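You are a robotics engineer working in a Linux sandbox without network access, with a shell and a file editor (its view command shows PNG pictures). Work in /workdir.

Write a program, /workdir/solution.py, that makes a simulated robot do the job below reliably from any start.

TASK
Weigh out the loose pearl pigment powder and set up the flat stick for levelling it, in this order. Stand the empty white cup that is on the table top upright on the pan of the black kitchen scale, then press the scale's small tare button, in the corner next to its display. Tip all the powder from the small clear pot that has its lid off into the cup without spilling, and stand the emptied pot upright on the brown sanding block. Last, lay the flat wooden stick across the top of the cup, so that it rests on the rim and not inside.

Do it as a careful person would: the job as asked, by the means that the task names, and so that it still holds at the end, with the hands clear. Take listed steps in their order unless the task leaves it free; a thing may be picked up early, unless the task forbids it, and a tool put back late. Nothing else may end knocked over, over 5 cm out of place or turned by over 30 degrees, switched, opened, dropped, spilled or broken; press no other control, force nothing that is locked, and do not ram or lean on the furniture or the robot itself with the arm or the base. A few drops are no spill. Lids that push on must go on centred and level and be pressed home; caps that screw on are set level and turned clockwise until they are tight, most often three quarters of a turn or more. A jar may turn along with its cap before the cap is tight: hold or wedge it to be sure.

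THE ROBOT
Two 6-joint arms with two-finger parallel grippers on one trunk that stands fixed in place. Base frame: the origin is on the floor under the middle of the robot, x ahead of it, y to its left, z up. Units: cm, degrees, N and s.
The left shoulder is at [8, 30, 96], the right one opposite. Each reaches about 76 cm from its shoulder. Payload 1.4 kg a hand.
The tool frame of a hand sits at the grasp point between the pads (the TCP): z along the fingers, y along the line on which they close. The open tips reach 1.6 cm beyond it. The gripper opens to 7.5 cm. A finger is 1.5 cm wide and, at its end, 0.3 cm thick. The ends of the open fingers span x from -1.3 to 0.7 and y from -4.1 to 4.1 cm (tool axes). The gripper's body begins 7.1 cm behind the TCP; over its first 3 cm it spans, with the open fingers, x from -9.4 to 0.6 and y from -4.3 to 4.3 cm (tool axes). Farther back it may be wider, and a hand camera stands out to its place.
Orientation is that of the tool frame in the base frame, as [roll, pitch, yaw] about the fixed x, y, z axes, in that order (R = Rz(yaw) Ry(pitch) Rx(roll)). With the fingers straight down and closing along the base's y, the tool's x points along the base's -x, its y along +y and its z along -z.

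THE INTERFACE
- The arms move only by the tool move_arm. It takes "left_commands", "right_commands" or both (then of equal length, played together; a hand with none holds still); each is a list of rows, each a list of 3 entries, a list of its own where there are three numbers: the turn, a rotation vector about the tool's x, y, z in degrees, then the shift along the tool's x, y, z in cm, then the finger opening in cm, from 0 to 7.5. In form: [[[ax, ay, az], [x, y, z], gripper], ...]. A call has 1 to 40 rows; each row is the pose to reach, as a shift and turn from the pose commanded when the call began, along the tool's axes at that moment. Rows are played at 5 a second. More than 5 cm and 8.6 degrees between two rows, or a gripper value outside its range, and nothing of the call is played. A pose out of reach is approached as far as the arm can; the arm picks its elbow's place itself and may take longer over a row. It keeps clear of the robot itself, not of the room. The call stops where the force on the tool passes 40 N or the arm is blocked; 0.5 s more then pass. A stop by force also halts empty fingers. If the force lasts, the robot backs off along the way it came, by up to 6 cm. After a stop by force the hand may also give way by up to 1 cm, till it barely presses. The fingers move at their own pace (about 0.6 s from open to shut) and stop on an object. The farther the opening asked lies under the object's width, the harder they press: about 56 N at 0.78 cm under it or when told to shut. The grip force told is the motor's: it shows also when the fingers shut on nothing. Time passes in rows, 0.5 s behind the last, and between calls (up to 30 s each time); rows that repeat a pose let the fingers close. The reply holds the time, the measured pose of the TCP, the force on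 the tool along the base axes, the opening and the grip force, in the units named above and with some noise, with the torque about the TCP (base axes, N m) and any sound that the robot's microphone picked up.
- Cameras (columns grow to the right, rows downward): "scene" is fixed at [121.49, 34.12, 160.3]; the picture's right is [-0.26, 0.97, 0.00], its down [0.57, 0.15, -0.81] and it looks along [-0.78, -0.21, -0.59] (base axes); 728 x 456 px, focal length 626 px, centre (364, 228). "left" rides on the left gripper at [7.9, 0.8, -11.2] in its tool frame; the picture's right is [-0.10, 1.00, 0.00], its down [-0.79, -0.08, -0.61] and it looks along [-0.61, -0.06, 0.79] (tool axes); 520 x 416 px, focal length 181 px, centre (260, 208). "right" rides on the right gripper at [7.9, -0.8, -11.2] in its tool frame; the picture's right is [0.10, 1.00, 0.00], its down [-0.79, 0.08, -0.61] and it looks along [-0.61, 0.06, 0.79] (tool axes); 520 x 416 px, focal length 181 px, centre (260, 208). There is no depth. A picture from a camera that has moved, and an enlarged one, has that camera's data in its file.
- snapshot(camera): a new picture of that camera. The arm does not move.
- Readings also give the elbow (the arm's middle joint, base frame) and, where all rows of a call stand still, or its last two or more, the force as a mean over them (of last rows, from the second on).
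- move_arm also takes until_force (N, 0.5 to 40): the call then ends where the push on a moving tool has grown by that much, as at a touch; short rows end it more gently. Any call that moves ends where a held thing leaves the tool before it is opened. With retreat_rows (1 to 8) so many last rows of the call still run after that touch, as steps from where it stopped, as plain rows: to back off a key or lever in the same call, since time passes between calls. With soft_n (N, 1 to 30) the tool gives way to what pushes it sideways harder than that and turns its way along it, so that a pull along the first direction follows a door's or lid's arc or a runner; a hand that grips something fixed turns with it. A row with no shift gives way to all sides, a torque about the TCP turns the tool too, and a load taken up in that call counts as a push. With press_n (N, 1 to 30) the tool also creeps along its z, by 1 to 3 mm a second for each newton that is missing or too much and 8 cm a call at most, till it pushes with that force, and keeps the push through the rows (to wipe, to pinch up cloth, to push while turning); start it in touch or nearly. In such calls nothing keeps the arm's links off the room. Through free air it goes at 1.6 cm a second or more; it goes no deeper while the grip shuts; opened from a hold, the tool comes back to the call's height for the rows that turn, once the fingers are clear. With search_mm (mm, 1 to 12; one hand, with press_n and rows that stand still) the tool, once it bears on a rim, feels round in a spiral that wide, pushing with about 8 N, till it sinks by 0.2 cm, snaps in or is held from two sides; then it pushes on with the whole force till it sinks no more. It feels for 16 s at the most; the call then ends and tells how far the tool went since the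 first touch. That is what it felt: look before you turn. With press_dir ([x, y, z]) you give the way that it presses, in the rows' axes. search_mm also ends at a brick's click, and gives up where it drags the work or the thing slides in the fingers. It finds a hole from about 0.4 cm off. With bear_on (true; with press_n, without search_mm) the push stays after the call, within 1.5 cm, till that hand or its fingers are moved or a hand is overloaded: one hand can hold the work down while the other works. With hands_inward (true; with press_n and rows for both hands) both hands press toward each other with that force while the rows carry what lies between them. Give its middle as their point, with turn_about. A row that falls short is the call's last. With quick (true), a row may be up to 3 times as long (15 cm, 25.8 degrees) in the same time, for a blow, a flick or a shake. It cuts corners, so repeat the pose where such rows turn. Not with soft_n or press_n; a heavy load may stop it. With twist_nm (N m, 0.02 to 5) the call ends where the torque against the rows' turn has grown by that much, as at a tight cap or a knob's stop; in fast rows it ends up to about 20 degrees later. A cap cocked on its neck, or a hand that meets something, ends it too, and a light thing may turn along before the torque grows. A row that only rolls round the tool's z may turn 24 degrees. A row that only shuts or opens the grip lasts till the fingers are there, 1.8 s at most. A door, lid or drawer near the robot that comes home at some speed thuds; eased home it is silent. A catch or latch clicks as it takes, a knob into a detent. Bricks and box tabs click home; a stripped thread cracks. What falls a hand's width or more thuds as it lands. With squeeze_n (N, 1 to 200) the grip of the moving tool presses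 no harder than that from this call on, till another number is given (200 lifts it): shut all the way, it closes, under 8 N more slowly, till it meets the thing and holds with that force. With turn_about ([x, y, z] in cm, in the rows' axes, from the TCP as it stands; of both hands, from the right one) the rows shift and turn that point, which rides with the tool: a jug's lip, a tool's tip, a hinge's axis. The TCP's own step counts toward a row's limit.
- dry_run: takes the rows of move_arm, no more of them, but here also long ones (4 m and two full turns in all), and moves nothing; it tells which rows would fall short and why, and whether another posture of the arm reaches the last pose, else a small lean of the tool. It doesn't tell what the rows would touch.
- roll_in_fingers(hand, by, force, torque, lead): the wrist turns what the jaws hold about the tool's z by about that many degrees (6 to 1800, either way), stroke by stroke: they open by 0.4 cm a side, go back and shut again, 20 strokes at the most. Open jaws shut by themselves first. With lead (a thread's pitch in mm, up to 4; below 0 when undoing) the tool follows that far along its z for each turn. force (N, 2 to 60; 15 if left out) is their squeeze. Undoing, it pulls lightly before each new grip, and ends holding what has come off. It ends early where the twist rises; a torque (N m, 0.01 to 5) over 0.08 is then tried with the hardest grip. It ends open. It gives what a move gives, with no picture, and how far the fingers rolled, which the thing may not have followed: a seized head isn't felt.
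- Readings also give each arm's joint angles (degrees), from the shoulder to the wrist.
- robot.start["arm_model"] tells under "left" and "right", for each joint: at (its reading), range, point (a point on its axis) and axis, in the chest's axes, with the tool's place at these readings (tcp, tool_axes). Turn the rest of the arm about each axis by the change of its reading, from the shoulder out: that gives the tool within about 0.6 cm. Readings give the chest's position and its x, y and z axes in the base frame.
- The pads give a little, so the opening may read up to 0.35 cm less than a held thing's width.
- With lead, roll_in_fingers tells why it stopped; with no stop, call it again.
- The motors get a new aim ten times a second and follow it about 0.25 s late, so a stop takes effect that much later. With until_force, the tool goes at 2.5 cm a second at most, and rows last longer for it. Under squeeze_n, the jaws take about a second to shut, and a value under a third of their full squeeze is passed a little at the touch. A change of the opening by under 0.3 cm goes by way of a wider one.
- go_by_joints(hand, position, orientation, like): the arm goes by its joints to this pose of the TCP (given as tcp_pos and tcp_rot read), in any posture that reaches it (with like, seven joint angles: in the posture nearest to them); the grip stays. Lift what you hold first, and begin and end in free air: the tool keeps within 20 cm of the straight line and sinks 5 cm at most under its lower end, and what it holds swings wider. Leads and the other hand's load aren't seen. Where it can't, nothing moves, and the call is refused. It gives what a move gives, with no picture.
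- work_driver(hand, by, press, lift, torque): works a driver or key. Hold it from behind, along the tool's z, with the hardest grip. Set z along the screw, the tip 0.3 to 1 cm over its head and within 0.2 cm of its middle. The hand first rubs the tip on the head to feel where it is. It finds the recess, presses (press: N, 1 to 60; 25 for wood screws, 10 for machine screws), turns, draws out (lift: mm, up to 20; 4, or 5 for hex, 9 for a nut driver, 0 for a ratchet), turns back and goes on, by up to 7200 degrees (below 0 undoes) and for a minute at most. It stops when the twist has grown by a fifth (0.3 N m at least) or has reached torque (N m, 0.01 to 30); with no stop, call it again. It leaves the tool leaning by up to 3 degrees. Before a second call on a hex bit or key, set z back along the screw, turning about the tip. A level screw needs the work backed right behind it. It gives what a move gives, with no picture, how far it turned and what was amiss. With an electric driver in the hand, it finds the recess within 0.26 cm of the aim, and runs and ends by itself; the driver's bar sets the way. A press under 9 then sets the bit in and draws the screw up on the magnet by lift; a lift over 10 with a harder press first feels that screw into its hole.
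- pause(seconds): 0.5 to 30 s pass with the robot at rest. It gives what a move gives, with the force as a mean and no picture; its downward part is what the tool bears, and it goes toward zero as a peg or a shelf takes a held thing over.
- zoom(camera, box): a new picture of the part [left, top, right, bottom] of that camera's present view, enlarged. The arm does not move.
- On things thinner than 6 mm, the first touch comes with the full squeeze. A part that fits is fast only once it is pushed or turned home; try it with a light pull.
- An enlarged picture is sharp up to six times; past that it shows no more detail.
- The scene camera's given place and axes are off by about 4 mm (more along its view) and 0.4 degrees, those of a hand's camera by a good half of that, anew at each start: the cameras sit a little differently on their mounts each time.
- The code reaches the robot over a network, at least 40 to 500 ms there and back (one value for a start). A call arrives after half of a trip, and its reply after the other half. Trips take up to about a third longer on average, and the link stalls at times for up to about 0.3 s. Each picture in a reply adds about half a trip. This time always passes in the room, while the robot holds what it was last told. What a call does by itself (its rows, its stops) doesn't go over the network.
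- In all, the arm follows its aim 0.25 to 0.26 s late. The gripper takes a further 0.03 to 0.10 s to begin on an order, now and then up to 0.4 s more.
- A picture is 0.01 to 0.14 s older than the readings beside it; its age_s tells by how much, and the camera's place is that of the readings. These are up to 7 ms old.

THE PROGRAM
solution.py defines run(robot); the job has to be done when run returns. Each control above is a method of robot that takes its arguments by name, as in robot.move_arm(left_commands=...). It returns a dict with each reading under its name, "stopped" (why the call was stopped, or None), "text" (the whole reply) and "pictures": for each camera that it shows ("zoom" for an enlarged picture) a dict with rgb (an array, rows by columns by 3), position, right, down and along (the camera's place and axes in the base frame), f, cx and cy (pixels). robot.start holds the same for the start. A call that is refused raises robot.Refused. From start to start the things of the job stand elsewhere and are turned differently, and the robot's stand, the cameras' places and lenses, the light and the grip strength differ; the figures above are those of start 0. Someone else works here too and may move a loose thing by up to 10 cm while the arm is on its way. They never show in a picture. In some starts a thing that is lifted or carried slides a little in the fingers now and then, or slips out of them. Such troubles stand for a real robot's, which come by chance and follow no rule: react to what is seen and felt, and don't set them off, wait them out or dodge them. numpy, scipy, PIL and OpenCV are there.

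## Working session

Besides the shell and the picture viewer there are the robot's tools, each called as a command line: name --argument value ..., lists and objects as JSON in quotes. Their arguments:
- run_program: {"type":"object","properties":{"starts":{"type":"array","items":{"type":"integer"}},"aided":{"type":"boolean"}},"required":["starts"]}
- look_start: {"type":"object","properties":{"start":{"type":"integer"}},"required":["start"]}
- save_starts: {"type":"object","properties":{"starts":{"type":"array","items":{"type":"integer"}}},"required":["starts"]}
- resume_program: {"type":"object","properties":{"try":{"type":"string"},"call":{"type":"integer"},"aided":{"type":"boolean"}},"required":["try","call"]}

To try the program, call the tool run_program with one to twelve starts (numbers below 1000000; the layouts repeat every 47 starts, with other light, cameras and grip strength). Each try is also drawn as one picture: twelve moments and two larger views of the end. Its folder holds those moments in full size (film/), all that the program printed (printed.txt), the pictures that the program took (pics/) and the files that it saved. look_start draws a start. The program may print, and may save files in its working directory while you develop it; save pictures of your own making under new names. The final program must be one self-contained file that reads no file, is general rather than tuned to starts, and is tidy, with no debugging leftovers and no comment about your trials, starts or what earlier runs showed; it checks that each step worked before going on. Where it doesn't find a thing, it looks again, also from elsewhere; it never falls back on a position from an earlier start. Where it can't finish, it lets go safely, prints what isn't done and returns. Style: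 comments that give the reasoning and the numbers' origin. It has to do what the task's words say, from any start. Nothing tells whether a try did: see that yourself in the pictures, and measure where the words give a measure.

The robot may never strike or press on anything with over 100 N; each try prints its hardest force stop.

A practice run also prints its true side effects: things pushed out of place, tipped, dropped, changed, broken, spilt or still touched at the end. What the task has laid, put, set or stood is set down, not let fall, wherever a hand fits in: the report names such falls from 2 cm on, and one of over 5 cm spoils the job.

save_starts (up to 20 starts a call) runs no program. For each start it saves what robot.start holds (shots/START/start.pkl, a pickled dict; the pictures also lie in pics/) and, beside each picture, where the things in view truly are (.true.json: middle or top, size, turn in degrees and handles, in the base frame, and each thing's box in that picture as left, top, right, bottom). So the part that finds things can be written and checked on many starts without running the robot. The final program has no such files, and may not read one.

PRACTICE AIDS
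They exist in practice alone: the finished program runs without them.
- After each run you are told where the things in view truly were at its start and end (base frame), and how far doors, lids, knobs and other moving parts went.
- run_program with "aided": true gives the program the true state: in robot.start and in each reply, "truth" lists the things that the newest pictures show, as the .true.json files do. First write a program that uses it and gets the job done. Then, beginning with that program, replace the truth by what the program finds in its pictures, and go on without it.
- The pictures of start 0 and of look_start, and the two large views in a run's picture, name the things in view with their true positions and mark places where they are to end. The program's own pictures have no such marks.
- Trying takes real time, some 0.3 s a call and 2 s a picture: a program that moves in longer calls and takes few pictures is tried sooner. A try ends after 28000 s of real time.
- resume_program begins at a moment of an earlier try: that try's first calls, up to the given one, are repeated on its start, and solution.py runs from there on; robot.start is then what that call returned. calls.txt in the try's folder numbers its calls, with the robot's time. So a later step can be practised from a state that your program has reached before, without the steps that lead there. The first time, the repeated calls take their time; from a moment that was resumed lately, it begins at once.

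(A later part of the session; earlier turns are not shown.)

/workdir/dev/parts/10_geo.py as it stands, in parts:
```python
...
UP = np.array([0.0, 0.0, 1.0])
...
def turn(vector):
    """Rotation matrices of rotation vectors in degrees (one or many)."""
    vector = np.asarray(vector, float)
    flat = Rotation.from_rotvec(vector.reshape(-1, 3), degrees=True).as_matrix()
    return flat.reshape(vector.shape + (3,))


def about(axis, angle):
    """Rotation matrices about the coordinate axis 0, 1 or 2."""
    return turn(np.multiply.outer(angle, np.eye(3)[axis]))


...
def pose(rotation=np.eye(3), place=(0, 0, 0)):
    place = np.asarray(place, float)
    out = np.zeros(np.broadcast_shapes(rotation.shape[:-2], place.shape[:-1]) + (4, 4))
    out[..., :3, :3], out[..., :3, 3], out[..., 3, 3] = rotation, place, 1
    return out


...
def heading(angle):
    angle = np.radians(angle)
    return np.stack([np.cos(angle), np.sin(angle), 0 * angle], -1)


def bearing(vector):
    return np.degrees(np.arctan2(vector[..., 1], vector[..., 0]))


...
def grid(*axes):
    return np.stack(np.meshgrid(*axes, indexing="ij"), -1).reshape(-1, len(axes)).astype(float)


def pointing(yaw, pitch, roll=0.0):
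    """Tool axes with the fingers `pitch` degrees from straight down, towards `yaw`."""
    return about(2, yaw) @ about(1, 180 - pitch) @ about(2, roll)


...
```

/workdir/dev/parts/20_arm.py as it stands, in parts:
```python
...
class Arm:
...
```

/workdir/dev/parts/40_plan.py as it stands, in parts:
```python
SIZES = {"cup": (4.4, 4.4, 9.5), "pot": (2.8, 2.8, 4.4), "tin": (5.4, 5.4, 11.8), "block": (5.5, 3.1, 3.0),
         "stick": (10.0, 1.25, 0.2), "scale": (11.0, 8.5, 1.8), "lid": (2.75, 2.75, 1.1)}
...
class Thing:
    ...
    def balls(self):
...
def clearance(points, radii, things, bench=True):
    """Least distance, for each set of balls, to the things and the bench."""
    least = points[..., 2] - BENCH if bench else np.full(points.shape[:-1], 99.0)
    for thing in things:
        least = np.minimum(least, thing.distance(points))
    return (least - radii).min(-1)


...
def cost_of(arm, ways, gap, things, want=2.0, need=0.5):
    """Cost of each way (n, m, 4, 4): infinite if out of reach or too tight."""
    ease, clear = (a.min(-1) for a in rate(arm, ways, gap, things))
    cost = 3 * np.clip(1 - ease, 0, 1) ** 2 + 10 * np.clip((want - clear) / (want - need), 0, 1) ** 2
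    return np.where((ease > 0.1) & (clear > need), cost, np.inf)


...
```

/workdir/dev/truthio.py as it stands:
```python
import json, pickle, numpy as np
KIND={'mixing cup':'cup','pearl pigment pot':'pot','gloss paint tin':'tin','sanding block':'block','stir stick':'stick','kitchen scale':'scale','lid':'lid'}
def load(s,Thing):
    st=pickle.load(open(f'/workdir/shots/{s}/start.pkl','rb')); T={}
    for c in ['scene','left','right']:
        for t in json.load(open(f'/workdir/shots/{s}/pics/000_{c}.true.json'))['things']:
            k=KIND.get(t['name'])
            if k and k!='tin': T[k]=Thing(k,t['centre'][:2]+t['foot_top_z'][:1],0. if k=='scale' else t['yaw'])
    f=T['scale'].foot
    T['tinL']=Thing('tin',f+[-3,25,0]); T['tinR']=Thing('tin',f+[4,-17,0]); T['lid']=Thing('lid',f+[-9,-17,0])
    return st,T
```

View /workdir/dev/m0.png

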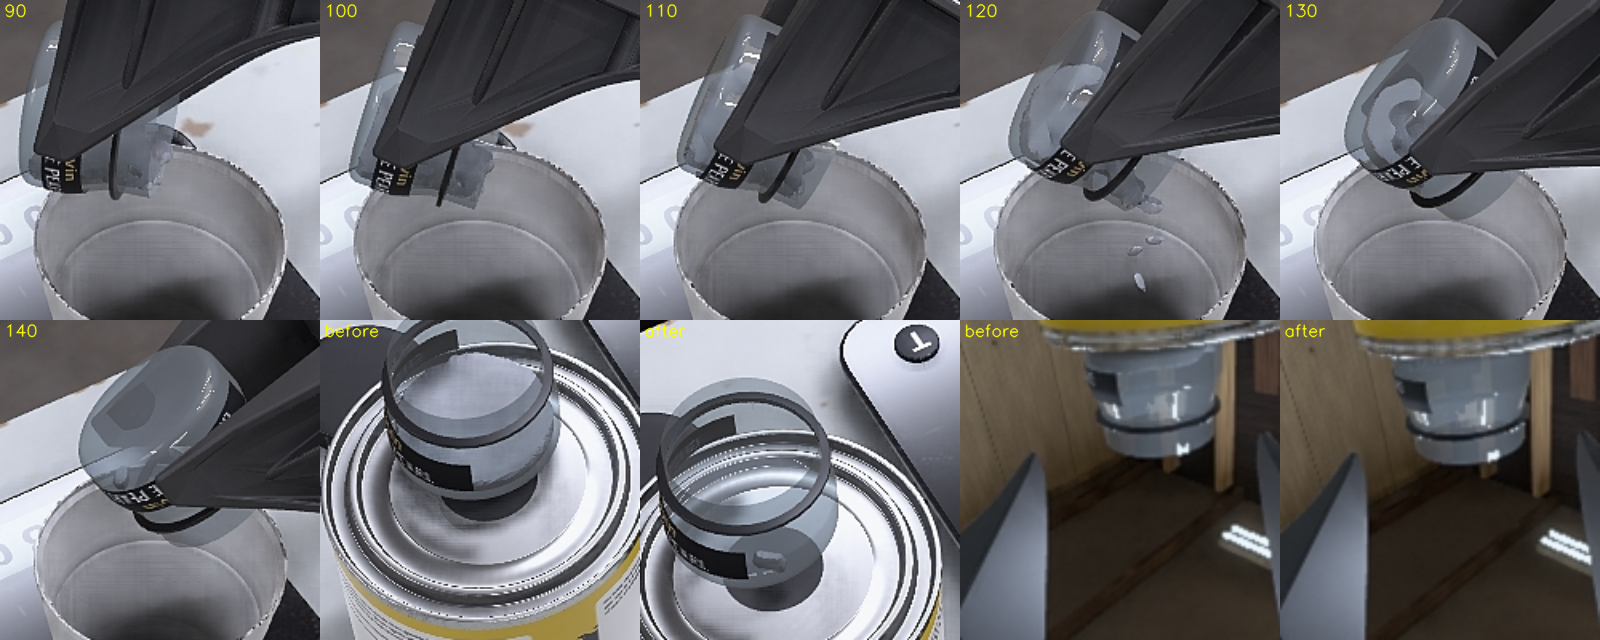

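```bash
cd /workdir; cat > dev/parts/42_pour.py <<'E'

MOUTH = 2.45


def tipped(cup, tilt, side, yaw, height):
    """Pot poses with the lowest point of the lip `height` over the cup's rim."""
    axes = about(2, yaw) @ turn(tilt[..., None] * heading(side + 90))
    lip = (axes @ (MOUTH * heading(side) + SIZES["pot"][2] * UP)[..., None])[..., 0]
    short = np.interp(tilt, [110, 180], [0.7, MOUTH])
    height = np.maximum(height, 1.8 + 4.4 * np.cos(np.radians(tilt)))
    spout = cup.top + height[..., None] * UP - short[..., None] * heading(yaw + side)
    return pose(axes, spout - lip), spout


def plan_pour(arm, hold, cup, things):
    """(cost, tool poses, tilts) from upright beside the cup to as near upside down as the arm can."""
    tilts, sides = np.arange(0, 171, 10.0), np.arange(-105, 106, 15.0)
    yaws = np.arange(-120, 121, 10.0) + bearing(cup.foot - arm.base)
    cells = grid(tilts, sides, yaws)
    cost, heights = np.full(len(cells), np.inf), np.zeros(len(cells))
    for height in (2.0, 3.0, 4.0, 5.0, 6.5):
        todo = np.flatnonzero(cost > 0.25 * height)
        pots, spouts = tipped(cup, *cells[todo].T, height)
        ease = arm.ease(pots @ hold)
        todo, pots, spouts, ease = (a[ease > 0.3] for a in (todo, pots, spouts, ease))
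        if not len(todo):
            continue
        points, radii = arm.balls(pots @ hold, 5.4)
        clear = clearance(points, radii, things)
        offset = points - spouts[:, None]
        stream = (np.hypot(np.hypot(offset[..., 0], offset[..., 1]), offset[..., 2].clip(0) * 3) - radii).min(1)
        flowing = cells[todo, 0] >= 70
        here = (0.25 * height + 2 * np.clip(2 - clear, 0, 2) ** 2 + np.clip(1 - ease, 0, 1)
                + flowing * 2 * np.clip(2.0 - stream, 0, 2) ** 2)
        here[(clear < 1.0) | (flowing & (stream < 1.0))] = np.inf
        better = here < cost[todo]
        cost[todo[better]], heights[todo[better]] = here[better], height
    cost = cost.reshape(len(tilts), len(sides), len(yaws))
    moves = grid([-1, 0, 1], [-2, -1, 0, 1, 2]).astype(int)
    totals, came = [cost[0]], []
    for layer in cost[1:]:
        padded = np.pad(totals[-1], 2, constant_values=np.inf)
        options = np.array([padded[2 + i:2 + i + len(sides), 2 + j:2 + j + len(yaws)] + 0.3 * i * i + 0.15 * j * j for i, j in moves])
        totals.append(layer + options.min(0))
        came.append(options.argmin(0))
    worth = [total.min() - 0.5 * tilt for total, tilt in zip(totals, tilts)]
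    last = int(np.argmin(worth))
    if tilts[last] < 120 or np.isinf(worth[last]):
        return np.inf, None, None
    chain = [np.array(np.unravel_index(totals[last].argmin(), totals[last].shape))]
    for options in came[:last][::-1]:
        chain.append(chain[-1] + moves[options[tuple(chain[-1])]])
    index = np.ravel_multi_index((np.arange(last + 1), *np.transpose(chain[::-1])), cost.shape)
    return worth[last], tipped(cup, *cells[index].T, heights[index])[0] @ hold, np.c_[cells[index], heights[index]]

E
cat > dev/study3.py <<'E'
import sys,types,time; sys.path.insert(0,'/workdir/dev')
for f in ['10_geo','20_arm','40_plan','42_pour']: exec(open(f'/workdir/dev/parts/{f}.py').read())
import truthio
np.set_printoptions(linewidth=200,suppress=True,precision=0)
for s in [0,1,2,3,4,7,8,9,10,14,21,22,23,33,34,41]:
    st,T=truthio.load(s,Thing); arms=[Arm(types.SimpleNamespace(start=st),k) for k in ['left','right']]
    cup=T['cup']=Thing('cup',T['scale'].top+[1.,0,0]); pot=T.pop('pot'); obs=list(T.values()); out=[]
    for arm in arms:
      info=''
      for th in [60,75,90]:
        G=pose(pointing(0,th),[-0.4,0,1.8])
        yaw=np.arange(-60,61,15)+bearing(pot.foot-arm.base)
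        W=np.stack([pose(about(2,yaw),pot.foot+d*UP)@G for d in (0,2)],1)
        if not np.isfinite(cost_of(arm,W,7.5,obs,want=1,need=.1)).any(): continue
        c,F,P=plan_pour(arm,G,cup,obs)
        info+=' %d:'%th+('-' if F is None else '%d(c%.0f h%.0f/%.0f)'%(P[-1,0],c,P[12,3],P[-1,3]))
      out.append(arm.side[0]+info)
    print(s,' | '.join(out))
print(P.T)
E
time python3 dev/study3.py
```

```text
0 l 60:140(c-61 h2/4) 75:160(c-68 h2/4) 90:170(c-75 h2/4) | r 60:- 75:120(c-49 h4/4) 90:130(c-53 h4/4)
1 l | r 60:140(c-60 h2/4) 75:160(c-67 h2/6) 90:170(c-75 h2/5)
2 l 60:140(c-60 h2/4) 75:160(c-69 h2/3) 90:170(c-75 h2/4) | r 60:130(c-53 h3/3) 75:140(c-60 h3/5) 90:150(c-66 h2/3)
3 l 75:140(c-61 h2/3) 90:170(c-71 h2/4) | r 60:- 75:130(c-52 h4/4) 90:130(c-55 h3/3)
4 l 75:140(c-61 h3/3) 90:150(c-66 h2/3) | r 60:- 75:130(c-55 h3/4) 90:140(c-57 h4/5)
7 l 60:140(c-59 h2/4) 75:160(c-68 h2/3) 90:170(c-75 h2/4) | r 60:130(c-54 h3/5) 75:140(c-60 h3/3) 90:150(c-66 h2/3)
8 l 60:140(c-60 h2/4) 75:160(c-68 h2/5) 90:170(c-75 h2/5) | r 60:- 75:- 90:-
9 l 75:160(c-67 h2/3) 90:170(c-74 h2/4) | r 60:140(c-60 h2/4) 75:160(c-67 h2/6) 90:170(c-74 h2/5)
10 l 75:140(c-60 h3/5) 90:150(c-66 h2/3) | r 60:120(c-50 h3/3) 75:140(c-60 h3/4) 90:150(c-66 h2/3)
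14 l 75:140(c-61 h2/3) 90:170(c-73 h2/4) | r 60:140(c-58 h2/2) 75:140(c-61 h2/3) 90:170(c-69 h2/4)
21 l 75:140(c-61 h2/3) 90:150(c-66 h2/3) | r 60:120(c-48 h3/3) 75:130(c-55 h3/4) 90:140(c-60 h3/3)
22 l | r 60:140(c-58 h2/2) 75:140(c-61 h2/3) 90:150(c-66 h2/3)
23 l 75:140(c-61 h3/3) 90:150(c-66 h2/3) | r 60:120(c-46 h2/2) 75:130(c-55 h3/4) 90:140(c-59 h3/3)
33 l 60:140(c-60 h2/6) 75:150(c-66 h2/3) 90:160(c-71 h2/3) | r 60:- 75:- 90:-
34 l 75:140(c-60 h3/5) 90:150(c-66 h2/3) | r 60:120(c-49 h3/3) 75:140(c-58 h3/3) 90:150(c-65 h2/3)
41 l 90:140(c-59 h3/3) | r 60:130(c-54 h3/4) 75:140(c-61 h3/3) 90:150(c-66 h2/3)
[[  0.  10.  20.  30.  40.  50.  60.  70.  80.  90. 100. 110. 120. 130. 140. 150.]
 [ 45.  45.  45.  45.  45.  45.  45.  45.  45.  45.  45.  45.  45.  45.  45.  45.]
 [ 47.  47.  47.  47.  47.  47.  47.  57.  57.  57.  57.  57.  57.  57.  57.  57.]
 [  2.   2.   2.   2.   2.   2.   2.   2.   3.   3.   2.   2.   2.   2.   2.   3.]]
real	0m9.357s
user	0m8.694s
sys	0m0.428s
```

```bash
cd /workdir && ls && ls dev dev/parts && cat dev/build.sh && cat dev/note.py && cat dev/parts/10_geo.py dev/parts/20_arm.py
```

```text
dev
pics
runs
shots
solution.py
start0
dev:
base.py
build.sh
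cal.py
ex2.py
ex3.py
lag.py
m0.png
m1.png
m2.png
mont.py
note.py
ov.py
parts
pm.py
reg.py
study1.py
study2.py
study3.py
tab.py
truthio.py

dev/parts:
10_geo.py
20_arm.py
30_cal.py
40_plan.py
42_pour.py
90_job.py
cd /workdir; cat dev/parts/10_geo.py dev/note.py $(ls dev/parts/*.py | grep -v 10_geo) > solution.py; python3 -c "import ast;ast.parse(open('solution.py').read())"

np.set_printoptions(linewidth=220, suppress=True, precision=2)
def note(*a):
    with open("log.txt", "a") as f:
        print(*a, file=f)
import cv2
import numpy as np
from scipy.optimize import least_squares
from scipy.spatial.transform import Rotation

BENCH = 90.0
UP = np.array([0.0, 0.0, 1.0])


class Trouble(Exception):
    """A step that cannot be finished."""


def turn(vector):
    """Rotation matrices of rotation vectors in degrees (one or many)."""
    vector = np.asarray(vector, float)
    flat = Rotation.from_rotvec(vector.reshape(-1, 3), degrees=True).as_matrix()
    return flat.reshape(vector.shape + (3,))


def about(axis, angle):
    """Rotation matrices about the coordinate axis 0, 1 or 2."""
    return turn(np.multiply.outer(angle, np.eye(3)[axis]))


def turn_of(matrix):
    """Rotation vectors, in degrees, of rotation matrices or poses."""
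    return Rotation.from_matrix(matrix[..., :3, :3]).as_rotvec(degrees=True)


def pose(rotation=np.eye(3), place=(0, 0, 0)):
    place = np.asarray(place, float)
    out = np.zeros(np.broadcast_shapes(rotation.shape[:-2], place.shape[:-1]) + (4, 4))
    out[..., :3, :3], out[..., :3, 3], out[..., 3, 3] = rotation, place, 1
    return out


def shifted(frame, by):
    return pose(place=by) @ frame


def apply(frame, points):
    """Points (m, 3) of a frame, or of many frames, in the outer axes."""
    return np.asarray(points, float) @ np.swapaxes(frame[..., :3, :3], -1, -2) + frame[..., None, :3, 3]


def heading(angle):
    angle = np.radians(angle)
    return np.stack([np.cos(angle), np.sin(angle), 0 * angle], -1)


def bearing(vector):
    return np.degrees(np.arctan2(vector[..., 1], vector[..., 0]))


def wrap(angle):
    return (angle + 180) % 360 - 180


def grid(*axes):
    return np.stack(np.meshgrid(*axes, indexing="ij"), -1).reshape(-1, len(axes)).astype(float)


def pointing(yaw, pitch, roll=0.0):
    """Tool axes with the fingers `pitch` degrees from straight down, towards `yaw`."""
    return about(2, yaw) @ about(1, 180 - pitch) @ about(2, roll)


def blend(a, b, n):
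    """n poses along the straight line from a (left out) to b."""
    t = np.arange(1, n + 1)[:, None] / n
    return pose(a[:3, :3] @ turn(t * turn_of(np.linalg.inv(a) @ b)), a[:3, 3] + t * (b - a)[:3, 3])


def line(a, b, step=1.0):
    """The straight way from a to b in steps of `step` cm (or three times as many degrees)."""
    size = max(np.linalg.norm((b - a)[:3, 3]), np.linalg.norm(turn_of(np.linalg.inv(a) @ b)) / 3)
    return blend(a, b, int(size / step) + 1)


JOINTS = [0, 1, 3, 4, 5, 6]
SLACK = np.array([0.25, 0.55, 0.45, 0.25, 0.3, 0.3])


def hand_balls(gap):
    """The hand as balls (x, y, z, radius) in the tool frame."""
    balls = []
    for z, back, thick in [(1.3, -0.6, 0.5), (0.5, -1.2, 0.6), (-0.5, -2.0, 0.9), (-2, -3.2, 1.6),
                           (-3.8, -5.3, 2.4), (-5.8, -9.2, 3.0)]:
        r = thick / 2
        for x in np.linspace(0.7 - r, back + r, int((0.7 - back) / (1.6 * r + 0.3)) + 1):
            balls += [(x, side * (gap / 2 + r), z, r) for side in (-1, 1)]
    balls += [(x, y, -8.4, 1.7) for x in (-0.9, -4.4, -7.9) for y in (-3, 0, 3)]
    balls += [(-4.4, 0, z, 3.1) for z in (-11, -14, -17)]
    balls += [(x, 0, -12.2, 1.0) for x in (0, 2, 4, 6)]
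    balls += [(8.6, y, -12.1, 1.8) for y in (-0.8, 0.8)]
    return np.array(balls)


class Arm:
    def __init__(self, robot, side):
        self.robot, self.side, self.reply = robot, side, robot.start
        self.out = 1 if side == "left" else -1
        self.grip, self.slack = 7.5, np.zeros(6)
        self.offset, self.sag = np.zeros(6), np.zeros(6)
        model, chest = robot.start["arm_model"][side], np.array(robot.start["chest position"])
        self.low, self.high = np.array(model["range"])[JOINTS].T
        self.zero = np.array(model["at"])[JOINTS]
        self.points = np.array(model["point"])[JOINTS] + chest
        self.axes = np.array(model["axis"])[JOINTS]
        tool = pose(Rotation.from_matrix(np.transpose(model["tool_axes"])).as_matrix(), model["tcp"] + chest)
        upright = np.array([0, 0, 0, 0, 90.0, 0])
        links = self.links(upright)
        self.tool = links[-1] @ tool
        self.points = np.array([apply(f, [p])[0] for f, p in zip(links, self.points)])
        self.axes = np.round([f[:3, :3] @ a for f, a in zip(links, self.axes)])
        self.zero = upright
        self.base = self.points[0]
        self.wrist = np.array([self.points[5, 0], self.base[1], self.points[4, 2]])

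    def links(self, q):
        frame, out = np.eye(4), []
        for j, (point, axis) in enumerate(zip(self.points, self.axes)):
            rotation = turn(np.multiply.outer(q[..., j] - self.zero[j], axis))
            frame = frame @ pose(rotation, point - rotation @ point)
            out.append(frame)
        return out

    def forward(self, q):
        return self.links(q)[-1] @ self.tool

    def inverse(self, frame):
        hand = frame @ np.linalg.inv(self.tool)
        wrist = apply(hand, [self.wrist])[..., 0, :] - self.base
        swing = bearing(wrist)
        lean, yaw, roll = Rotation.from_matrix(about(2, -swing) @ hand[..., :3, :3]).as_euler("YXZ").T
        chain = np.diff(np.vstack([self.points[:4], self.wrist]), axis=0)
        foot, upper, fore, last = chain[:, 2] + 1j * chain[:, 0]
        w = wrist[..., 2] + 1j * np.hypot(wrist[..., 0], wrist[..., 1]) - foot - last * np.exp(1j * lean)
        cosine = (abs(w) ** 2 - abs(upper) ** 2 - abs(fore) ** 2) / (2 * abs(upper * fore))
        elbow = np.arccos(np.clip(cosine, -1, 1)) - np.angle(fore / upper)
        shoulder = np.angle(w / (upper + fore * np.exp(1j * elbow)))
        q = np.degrees(np.stack([np.radians(swing) * self.axes[0, 2], shoulder, elbow, lean - shoulder - elbow,
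                                 yaw * self.axes[4, 0], roll * self.axes[5, 2]], -1))
        q[..., 3] = wrap(q[..., 3])
        return q + self.zero, abs(upper) + abs(fore) - abs(w)

    def levers(self, q):
        links = self.links(q)
        centre = apply(links[-1] @ self.tool, [(-4.4, 0, -10)])[..., 0, :]
        return np.stack([(np.cross(centre - apply(f, [p])[..., 0, :], -UP) * (f[..., :3, :3] @ a)).sum(-1)
                         for f, p, a in zip(links, self.points, self.axes)], -1)

    def true_pose(self, q):
        return self.forward(q + self.offset + self.sag * self.levers(q))

    def readings_for(self, frames):
        q = self.inverse(frames)[0] - self.offset
        return q - self.sag * self.levers(q)

    def ease(self, frames):
        """Room left to the reach, in cm; 3 degrees to a joint's end count as 1 cm."""
        q, spare = self.inverse(frames)
        q = q - self.offset
        return np.minimum(spare, (np.minimum(q - self.low, self.high - q).min(-1) - 2) / 3)

    def balls(self, frames, gap):
        links = self.links(self.inverse(frames)[0])
        elbow, knuckle = self.points[2], self.points[3]
        hand = hand_balls(gap)
        parts = [apply(frames, hand[:, :3]),
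                 apply(links[2], elbow + np.outer([0, 0.25, 0.5, 0.75, 1], knuckle - elbow)),
                 apply(links[3], [self.points[4] + (-1.5, 0, 0), self.points[4] + (-0.5, 0, -4.5)])]
        return np.concatenate(parts, -2), np.r_[hand[:, 3], [4.0] * 5, 3.7, 3.7]

    @property
    def q(self):
        rotation = Rotation.from_euler("xyz", self.reply[self.side + "_tcp_rot"], degrees=True).as_matrix()
        read = self.inverse(pose(rotation, self.reply[self.side + "_tcp_pos"]))[0]
        joints = np.array(self.reply[self.side + "_joint angles"])[JOINTS]
        return read if abs(read - joints).max() < 0.3 else joints

    @property
    def now(self):
        return self.true_pose(self.q)

    @property
    def gap(self):
        return self.reply[self.side + "_finger_gap"]

    def play(self, joints, **options):
        """Send joint readings as rows."""
        here = self.q
        aim, rows = self.forward(here + self.slack), []
        for q in joints:
            slack = np.clip(self.slack + 2 * (q - here), -SLACK, SLACK)
            rows.extend(line(rows[-1] if rows else aim, self.forward(q + slack), 2.7))
            here, self.slack = q, slack
        for k in range(0, len(rows), 40):
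            steps = np.linalg.inv(rows[k - 1] if k else aim) @ rows[k:k + 40]
            commands = [[turn_of(s).tolist(), s[:3, 3].tolist(), float(self.grip)] for s in steps]
            self.reply = self.robot.move_arm(**{self.side + "_commands": commands}, **options)
            if self.reply["stopped"]:
                self.slack = np.zeros(6)
                note("stopped", self.side, self.reply["stopped"])
                return False
        return True

    def follow(self, frames, **options):
        return self.play(self.readings_for(np.asarray(frames)), **options)

    def go(self, goal, step=1.0, within=None):
        done = self.follow(line(self.now, goal, step))
        return done and (within is None or self.settle(goal, within))

    def settle(self, goal, within=0.15):
        for k in range(4):
            note("  settle", k, (self.now - goal)[:3, 3])
            if np.linalg.norm((self.now - goal)[:3, 3]) < within:
                break
            if not self.follow([goal]):
                return False
        return True

    def fingers(self, opening, rows=5, squeeze=200, steps=1):
        openings = list(np.linspace(self.gap, opening, steps + 1)[1:].clip(0, 7.5)) + [opening] * rows
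        self.grip = opening
        commands = [[[0, 0, 0], [0, 0, 0], float(g)] for g in openings]
        self.reply = self.robot.move_arm(**{self.side + "_commands": commands}, squeeze_n=squeeze)
        return self.gap

    def polar(self, swing, distance, height, pitch, yaw=0, roll=0):
        place = self.base + distance * heading(swing)
        place[2] = height
        return pose(pointing(swing + yaw, pitch, roll), place)
```

```bash
cd /workdir && cat dev/parts/30_cal.py dev/parts/40_plan.py
```

```text
class View:
    """A picture with the best known pose of its camera (x right, y down, z along)."""

    def __init__(self, picture, correct=lambda given: given):
        self.rgb = picture["rgb"]
        self.shape = self.rgb.shape[:2]
        axes = np.transpose([picture[k] for k in ("right", "down", "along")])
        self.given = pose(Rotation.from_matrix(axes).as_matrix(), picture["position"])
        self.frame = correct(self.given)
        self.lens = np.array([[picture["f"], 0, picture["cx"] - 0.5], [0, picture["f"], picture["cy"] - 0.5], [0, 0, 1]])
        self.hidden = np.zeros(self.shape, bool)

    @property
    def eye(self):
        return self.frame[:3, 3]

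    def project(self, points, frame=None):
        frame = self.frame if frame is None else frame
        p = (points - frame[:3, 3]) @ frame[:3, :3] @ self.lens.T
        depth = np.maximum(p[..., 2], 0.5)
        return np.where(p[..., 2:] > 0.5, p[..., :2] / depth[..., None], -1e4), depth

    def rays(self, pixels):
        pixels = np.asarray(pixels, float)
        return np.concatenate([pixels, np.ones_like(pixels[..., :1])], -1) @ (self.frame[:3, :3] @ np.linalg.inv(self.lens)).T

    def on_level(self, pixels, z):
        rays = self.rays(pixels)
        return self.eye + rays * ((z - self.eye[2]) / rays[..., 2:])

    def homography(self, corner, cell):
        """From the pixels of a plan (rows along x, columns along y) to the picture."""
        plan = np.column_stack([(0, cell, 0), (cell, 0, 0), corner - self.eye])
        return self.lens @ self.frame[:3, :3].T @ plan

    def plan(self, image, corner, cell, shape, border=cv2.BORDER_CONSTANT):
        return cv2.warpPerspective(image, self.homography(corner, cell), shape[::-1],
                                   flags=cv2.INTER_LINEAR | cv2.WARP_INVERSE_MAP, borderMode=border)


def speckles(rgb, size):
    blue = cv2.GaussianBlur(rgb[..., 2], (0, 0), 0.6)
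    return np.clip(1 - blue / (cv2.medianBlur(blue, size) + 1.0), -0.05, 0.3).astype(np.float32)


def bare_bench(rgb, valid, size, margin):
    smooth = cv2.medianBlur(rgb, size).astype(np.float32)
    value = smooth.max(2)
    pale = valid & (value > 0.55 * np.percentile(value[valid], 85)) & (value - smooth.min(2) < 0.22 * value)
    return cv2.erode(pale.astype(np.uint8), np.ones((margin, margin))) > 0


class BenchMap:
    CORNER, CELL, SHAPE = np.array([25.0, -85.0, BENCH]), 0.15, (600, 1130)

    def __init__(self, tiles):
        self.source = tiles[0].frame
        colour, self.spots = np.zeros(self.SHAPE + (3,), np.uint8), np.zeros(self.SHAPE, np.float32)
        valid = np.zeros(self.SHAPE, bool)
        for tile in tiles:
            flat = tile.plan(tile.rgb, self.CORNER, self.CELL, self.SHAPE, cv2.BORDER_REPLICATE)
            seen = tile.plan(np.float32(~tile.hidden), self.CORNER, self.CELL, self.SHAPE) > 0.4
            colour[seen], self.spots[seen] = flat[seen], speckles(flat, 25)[seen]
            valid |= seen
        self.valid = bare_bench(colour, valid, 21, 13)
        self.spots *= self.valid

    def scores(self, view, spots, reach, half, blur):
        height, width = view.shape
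        warp = view.homography(self.CORNER, self.CELL)
        fine = cv2.warpPerspective(self.spots, np.array([[2, 0, 0.5], [0, 2, 0.5], [0, 0, 1]]) @ warp, (2 * width, 2 * height))
        rays = view.rays(np.indices((width, height)).T)
        valid = cv2.warpPerspective(np.uint8(self.valid), warp, (width, height), flags=cv2.INTER_NEAREST) > 0
        valid &= (rays[..., 2] < -0.22 * np.linalg.norm(rays, axis=2)) & ~view.hidden
        expected = cv2.GaussianBlur(cv2.resize(fine, (width, height), interpolation=cv2.INTER_AREA) * valid, (0, 0), blur)
        seen = np.pad(cv2.GaussianBlur(spots, (0, 0), blur), reach)
        seen += np.random.default_rng(0).normal(0, 0.002, seen.shape).astype(np.float32)
        valid[:half], valid[-half:], valid[:, :half], valid[:, -half:] = 0, 0, 0, 0
        corners = cv2.goodFeaturesToTrack(expected, 160, 0.01, 10, mask=np.uint8(valid), blockSize=7)
        corners = np.zeros((0, 2), int) if corners is None else corners.reshape(-1, 2).astype(int)
        maps = [cv2.matchTemplate(seen[v - half:v + half + 2 * reach + 1, u - half:u + half + 2 * reach + 1],
                                  expected[v - half:v + half + 1, u - half:u + half + 1], cv2.TM_CCOEFF_NORMED)
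                for u, v in corners]
        return corners, np.array(maps)

    def match(self, view, rough):
        """Spots of the map and the pixels that show them; moves view.frame to fit."""
        height, width = view.shape
        downward = view.rays(np.indices((width, height)).T)[..., 2] < -0.1
        if downward.mean() < 0.05:
            return None
        spots, expected_eye = speckles(view.rgb, 19) * bare_bench(view.rgb, downward, 15, 9), view.eye
        if rough:
            corners, maps = self.scores(view, spots, 40, 20, 1.6)
            if len(corners) < 10:
                return None
            votes = np.clip([cv2.dilate(m, np.ones((5, 5))) - 0.3 for m in maps], 0, 1) ** 2
            turns = grid(*[np.arange(-9.6, 10, 0.8)] * 3)
            turns = turn(turns[np.linalg.norm(turns, axis=1) < 10])
            p = view.rays(corners) @ view.frame[:3, :3] @ turns @ view.lens.T
            at = np.round(p[..., :2] / p[..., 2:] - corners + 40).astype(int)
            inside, at = ((at >= 0) & (at <= 80)).all(2), at.clip(0, 80)
            total = (votes[np.arange(len(corners)), at[..., 1], at[..., 0]] * inside).sum(1)
            view.frame = view.frame @ pose(turns[total.argmax()])
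        for reach, half, blur in [(8, 14, 1.0), (3, 12, 0.7), (2, 12, 0.7)]:
            points, pixels = [], []
            for corner, m in zip(*self.scores(view, spots, reach, half, blur)):
                v, u = np.unravel_index(m.argmax(), m.shape)
                if m[v, u] > 0.55 and min(u, v) > 0 and max(u, v) < 2 * reach:
                    peak = [0.5 * (a - c) / (a - 2 * b + c - 1e-9) for a, b, c in (m[v, u - 1:u + 2], m[v - 1:v + 2, u])]
                    points.append(view.on_level(corner, BENCH))
                    pixels.append(corner + np.array([u, v]) - reach + peak)
            if len(points) < 10:
                return None
            points, pixels = np.array(points), np.array(pixels)

            def misfit(x):
                frame = view.frame @ nudge(x)
                return np.r_[(view.project(points, frame)[0] - pixels).ravel(), (frame[:3, 3] - expected_eye) / 2]

            fit = least_squares(misfit, np.zeros(6), loss="cauchy", f_scale=1.0 if reach > 4 else 0.4)
            view.frame = view.frame @ nudge(fit.x)
        good = np.linalg.norm(fit.fun[:-3].reshape(-1, 2), axis=1) < 0.8
        return (points[good], pixels[good]) if good.sum() >= 10 and good.mean() > 0.6 else None


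def nudge(x):
    return pose(turn(x[:3]), x[3:6])


class Calibration:
    SCENE = [0.4, 0.4, 0.4, 0.4, 0.4, 0.8]
    ARM = [0.6, 0.6, 0.8, 3, 3, 3] + [0.001, 0.012, 0.012, 0.03, 0.03, 0.01] + [0.25] * 3 + [0.2, 0.2, 0.3]

    def __init__(self, arms):
        self.arms, self.map, self.records = arms, None, []
        self.spread = np.array(self.SCENE + self.ARM * len(arms))
        self.x = np.zeros(len(self.spread))
        self.adopt(self.x)

    def adopt(self, x):
        x = x * self.spread
        self.scene = nudge(x[:6])
        for arm, part in zip(self.arms, x[6:].reshape(len(self.arms), -1)):
            arm.offset, arm.sag, arm.mount = part[:6], part[6:12], nudge(part[12:])

    def count(self, arm):
        return sum(record["arm"] is arm for record in self.records)

    def add(self, arm, view):
        q, believed = arm.q, view.frame
        matched = self.map.match(view, rough=self.count(arm) < 4)
        found, view.frame = view.frame, believed
        if matched is None:
            note("no match", arm.side)
            return False
        points, pixels = matched
        base = view.project(points, found)[0]
        slope = np.array([(view.project(points, found @ nudge(d))[0] - base).ravel() / 0.01 for d in 0.01 * np.eye(6)]).T
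        doubt = 0.4 ** 2 * np.linalg.inv(slope.T @ slope) + np.diag([0.12] * 3 + [0.07] * 3) ** 2
        weights = np.linalg.inv(np.linalg.cholesky(doubt)) @ np.linalg.pinv(slope)
        source = self.map.source
        self.records.append({"arm": arm, "q": q, "view": view, "seat": np.linalg.inv(arm.forward(q)) @ view.given,
                             "rays": (points - source[:3, 3]) @ source[:3, :3], "pixels": pixels, "weights": weights})
        return True

    def misfits(self, x):
        self.adopt(x)
        scene, out = self.map.source @ self.scene, []
        for arm in self.arms:
            records = [r for r in self.records if r["arm"] is arm]
            tools = arm.true_pose(np.array([r["q"] for r in records])) if records else []
            for record, tool in zip(records, tools):
                rays = record["rays"] @ scene[:3, :3].T
                points = scene[:3, 3] + rays * ((BENCH - scene[2, 3]) / rays[:, 2:])
                pixels = record["view"].project(points, tool @ record["seat"] @ arm.mount)[0]
                out.append(record["weights"] @ (pixels - record["pixels"]).ravel())
        return np.concatenate(out + [x])

    def solve(self):
        fit = least_squares(self.misfits, self.x, loss="soft_l1", f_scale=2.0, ftol=1e-3)
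        self.x = fit.x
        self.adopt(self.x)
        note("cal", [len(r["pixels"]) for r in self.records], np.linalg.norm(fit.fun[:-len(self.x)].reshape(-1, 6), axis=1))
        note("   scene", self.x[:6] * self.SCENE)
        for arm, part in zip(self.arms, (self.x * self.spread)[6:].reshape(2, -1)):
            note("   ", arm.side, part[:6], part[6:12] * 50, part[12:])


SIZES = {"cup": (4.4, 4.4, 9.5), "pot": (2.8, 2.8, 4.4), "tin": (5.4, 5.4, 11.8), "block": (5.5, 3.1, 3.0),
         "stick": (10.0, 1.25, 0.2), "scale": (11.0, 8.5, 1.8), "lid": (2.75, 2.75, 1.1)}
ROUND = ("cup", "pot", "tin", "lid")


class Thing:
    def __init__(self, kind, foot, yaw=0.0, score=1.0):
        self.kind, self.foot, self.yaw, self.score = kind, np.array(foot, float), yaw, score
        self.size = SIZES[kind]

    @property
    def frame(self):
        return pose(about(2, self.yaw), self.foot)

    @property
    def top(self):
        return self.foot + self.size[2] * UP

    def distance(self, points):
        local = (points - self.foot) @ about(2, self.yaw)
        length, width, height = self.size
        if self.kind in ROUND:
            taper = 0.165 * np.clip(height - local[..., 2], 0, height) if self.kind == "cup" else 0
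            side = np.hypot(local[..., 0], local[..., 1]) - length + taper
        else:
            x, y = abs(local[..., 0]) - length, abs(local[..., 1]) - width
            side = np.hypot(x.clip(0), y.clip(0)) + np.maximum(x, y).clip(max=0)
        rise = abs(local[..., 2] - height / 2) - height / 2
        return np.hypot(side.clip(0), rise.clip(0)) + np.maximum(side, rise).clip(max=0)

    def balls(self):
        length, width, height = self.size
        if self.kind == "stick":
            return np.array([(x, y, 0.1, 0.1) for x in np.linspace(-length, length, 11) for y in (-width, width)])
        foot = 2.8 if self.kind == "cup" else length
        return np.array([(*((foot + (length - foot) * t) * heading(a) + t * height * UP), 0.1)
                         for t in (0, 0.5, 1) for a in range(0, 360, 36)])


def clearance(points, radii, things, bench=True):
    """Least distance, for each set of balls, to the things and the bench."""
    least = points[..., 2] - BENCH if bench else np.full(points.shape[:-1], 99.0)
    for thing in things:
        least = np.minimum(least, thing.distance(points))
    return (least - radii).min(-1)


def rate(arm, frames, gap, things):
    """(room in the reach, clearance) of tool poses of any leading shape."""
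    flat = frames.reshape(-1, 4, 4)
    ease, clear = arm.ease(flat), np.full(len(flat), -9.0)
    if (ease > 0).any():
        clear[ease > 0] = clearance(*arm.balls(flat[ease > 0], gap), things)
    return ease.reshape(frames.shape[:-2]), clear.reshape(frames.shape[:-2])


def cost_of(arm, ways, gap, things, want=2.0, need=0.5):
    """Cost of each way (n, m, 4, 4): infinite if out of reach or too tight."""
    ease, clear = (a.min(-1) for a in rate(arm, ways, gap, things))
    cost = 3 * np.clip(1 - ease, 0, 1) ** 2 + 10 * np.clip((want - clear) / (want - need), 0, 1) ** 2
    return np.where((ease > 0.1) & (clear > need), cost, np.inf)


def swing_over(arm, a, b, n):
    """n poses from a to b round the arm's base; they differ only by place and yaw."""
    t = np.arange(1, n + 1) / n
    pa, pb = a[:3, 3] - arm.base, b[:3, 3] - arm.base
    ra, rb = np.hypot(*pa[:2]), np.hypot(*pb[:2])
    place = (ra + t * (rb - ra))[:, None] * heading(bearing(pa) + t * (bearing(pb) - bearing(pa))) + arm.base
    place[:, 2] = a[2, 3] + t * (b - a)[2, 3]
    qa, qb = (wrap(bearing(f[:3, 1]) - bearing(p) - 90) for f, p in ((a, pa), (b, pb)))
    yaw = bearing(pb) - bearing(pa) + qb - qa
    return pose(about(2, t * yaw) @ a[:3, :3], place)


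def route(arm, goal, things):
    """Joint readings that take the empty hand to a pose clear of everything."""
    start, end = arm.q, arm.readings_for(goal)
    random = np.random.default_rng(0)
    middle = start + np.multiply.outer([1 / 3, 2 / 3], end - start)
    t = np.linspace(0, 1, 13)[1:, None]
    ends = clearance(*arm.balls(arm.true_pose(np.array([start, end])), arm.grip), things)
    best = None
    for spread in (0, 8, 16, 30):
        vias = (middle + spread * random.normal(size=(120 if spread else 1, 2, 6))).clip(arm.low + 4, arm.high - 4)
        vias[..., 2] = vias[..., 2].clip(min(22, start[2], end[2]))
        keys = np.concatenate([np.broadcast_to(start, (len(vias), 1, 6)), vias, np.broadcast_to(end, (len(vias), 1, 6))], 1)
        ways = (keys[:, :-1, None] + t * np.diff(keys, axis=1)[:, :, None]).reshape(len(vias), -1, 6)
        frames = arm.true_pose(ways.reshape(-1, 6))
        clear = clearance(*arm.balls(frames, arm.grip), things).reshape(len(vias), -1)
        places = frames[:, :3, 3].reshape(len(vias), -1, 3)
        from_start = np.linalg.norm(places - arm.now[:3, 3], axis=2)
        to_end = np.linalg.norm(places - goal[:3, 3], axis=2)
        wanted = np.minimum(3.5, np.minimum(ends[0] + 0.15 * from_start, ends[1] + 0.15 * to_end))
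        lack = (wanted - clear).clip(0).max(1)
        cost = 100 * lack + np.linalg.norm(np.diff(keys, axis=1), axis=2).sum(1) / 3
        k = cost.argmin()
        if best is None or cost[k] < best[0]:
            best = cost[k], lack[k], clear[k].min(), ways[k]
        if best[1] < 0.3:
            break
    note("route", arm.side, np.array(best[:3]), ends)
    if best[2] < min(0.8, ends.min() - 0.2):
        raise Trouble("no clear way for the %s arm" % arm.side)
    return thinned(arm, best[3])


def thinned(arm, joints):
    """Drop the joint steps that are much shorter than a row."""
    frames, keep, last = arm.forward(joints), [], arm.forward(arm.q)
    for k, frame in enumerate(frames):
        if len(line(last, frame, 1.5)) > 1 or k == len(frames) - 1:
            keep.append(k)
            last = frame
    return joints[keep]


def plan_cup(arms, cup, spot, things):
    """Pinch the rim's side and carry the cup, upright and low, to the spot."""
    plans = []
    for arm in arms:
        yaw, side, pitch = grid(np.arange(-70, 71, 10) + bearing(cup.foot - arm.base), [-1, 1], np.arange(30, 81, 2.5)).T
        holds = pose(about(0, -side * 6) @ pointing(0 * pitch, pitch),
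                     np.stack([0 * side, 4.1 * side, 9.5 - np.interp(pitch, [45, 70], [1.3, 0.7])], 1))
        away = np.multiply.outer([0, 1.5, 3, 4.5], (-0.4, 0, 1))
        picks = pose(about(2, yaw), cup.foot)[:, None] @ shifted(holds[:, None], away)
        cost = cost_of(arm, picks, 3.0, things) + pitch / 4
        for k in np.argsort(cost)[:12]:
            if np.isinf(cost[k]):
                break
            yaws = np.arange(-50, 51, 10) + bearing(spot - arm.base)
            puts = pose(about(2, yaws), spot)[:, None] @ shifted(holds[k], away)
            put_cost = cost_of(arm, puts, 3.0, things) + abs(wrap(yaws - yaw[k])) / 60
            for j in np.argsort(put_cost)[:3]:
                for height in (spot[2] + 1.3, spot[2] + 4, spot[2] + 8, spot[2] + 13) if np.isfinite(put_cost[j]) else ():
                    way = carry(arm, picks[k, 0], puts[j, 0], height - cup.foot[2], height - spot[2])
                    load = apply(way @ np.linalg.inv(holds[k]), cup.balls()[:, :3])
                    tall = [t for t in things if t.size[2] > 2]
                    if clearance(load, 0.1, tall, bench=False).min() > min(1.5, clearance(load[0], 0.1, tall, bench=False) - 0.3):
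                        total = cost[k] + put_cost[j] + cost_of(arm, way[None], 1.0, things)[0] + (height - spot[2]) / 2
                        plans.append((total, arm, picks[k], way, puts[j], holds[k]))
    return cheapest(plans, "no arm can carry the cup to the pan")


def carry(arm, a, b, rise, drop, back=0.0):
    """Up from a, over, and down to 1 cm above b."""
    top_a, top_b = shifted(a, rise * UP), shifted(b, drop * UP)
    n = int(np.linalg.norm((b - a)[:3, 3]) / 1.5 + np.linalg.norm(turn_of(np.linalg.inv(a) @ b)) / 8) + 2
    return np.concatenate([line(a, top_a), swing_over(arm, top_a, top_b, n), line(top_b, shifted(b, UP))])


def cheapest(plans, complaint):
    plans = [p for p in plans if np.isfinite(p[0])]
    if not plans:
        raise Trouble(complaint)
    best = min(plans, key=lambda p: p[0])
    note("plan", best[0], best[1].side, "of", len(plans))
    return best[1:]


def plan_press(arms, button, things):
    plans = []
    for arm in arms:
        yaw, pitch = grid(np.arange(-90, 91, 10) + bearing(button - arm.base), np.arange(0, 46, 5)).T
        axes = pointing(yaw, pitch)
        tips = pose(axes, button - axes @ np.array([0.2, 0, 1.6]))
        ways = shifted(tips[:, None], np.multiply.outer([0, 1, 2.5, 4], UP))
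        cost = cost_of(arm, ways, 0.0, [t for t in things if t.kind != "scale"], want=1.7, need=1.0)
        clear = rate(arm, ways[:, 0], 0.0, [t for t in things if t.kind != "scale"])[1]
        cost = cost + abs(pitch - 10) / 10 + abs(yaw - bearing(button - arm.base)) / 60
        plans.append((cost.min(), arm, ways[cost.argmin()]))
    return cheapest(plans, "no arm can reach the tare button")
```

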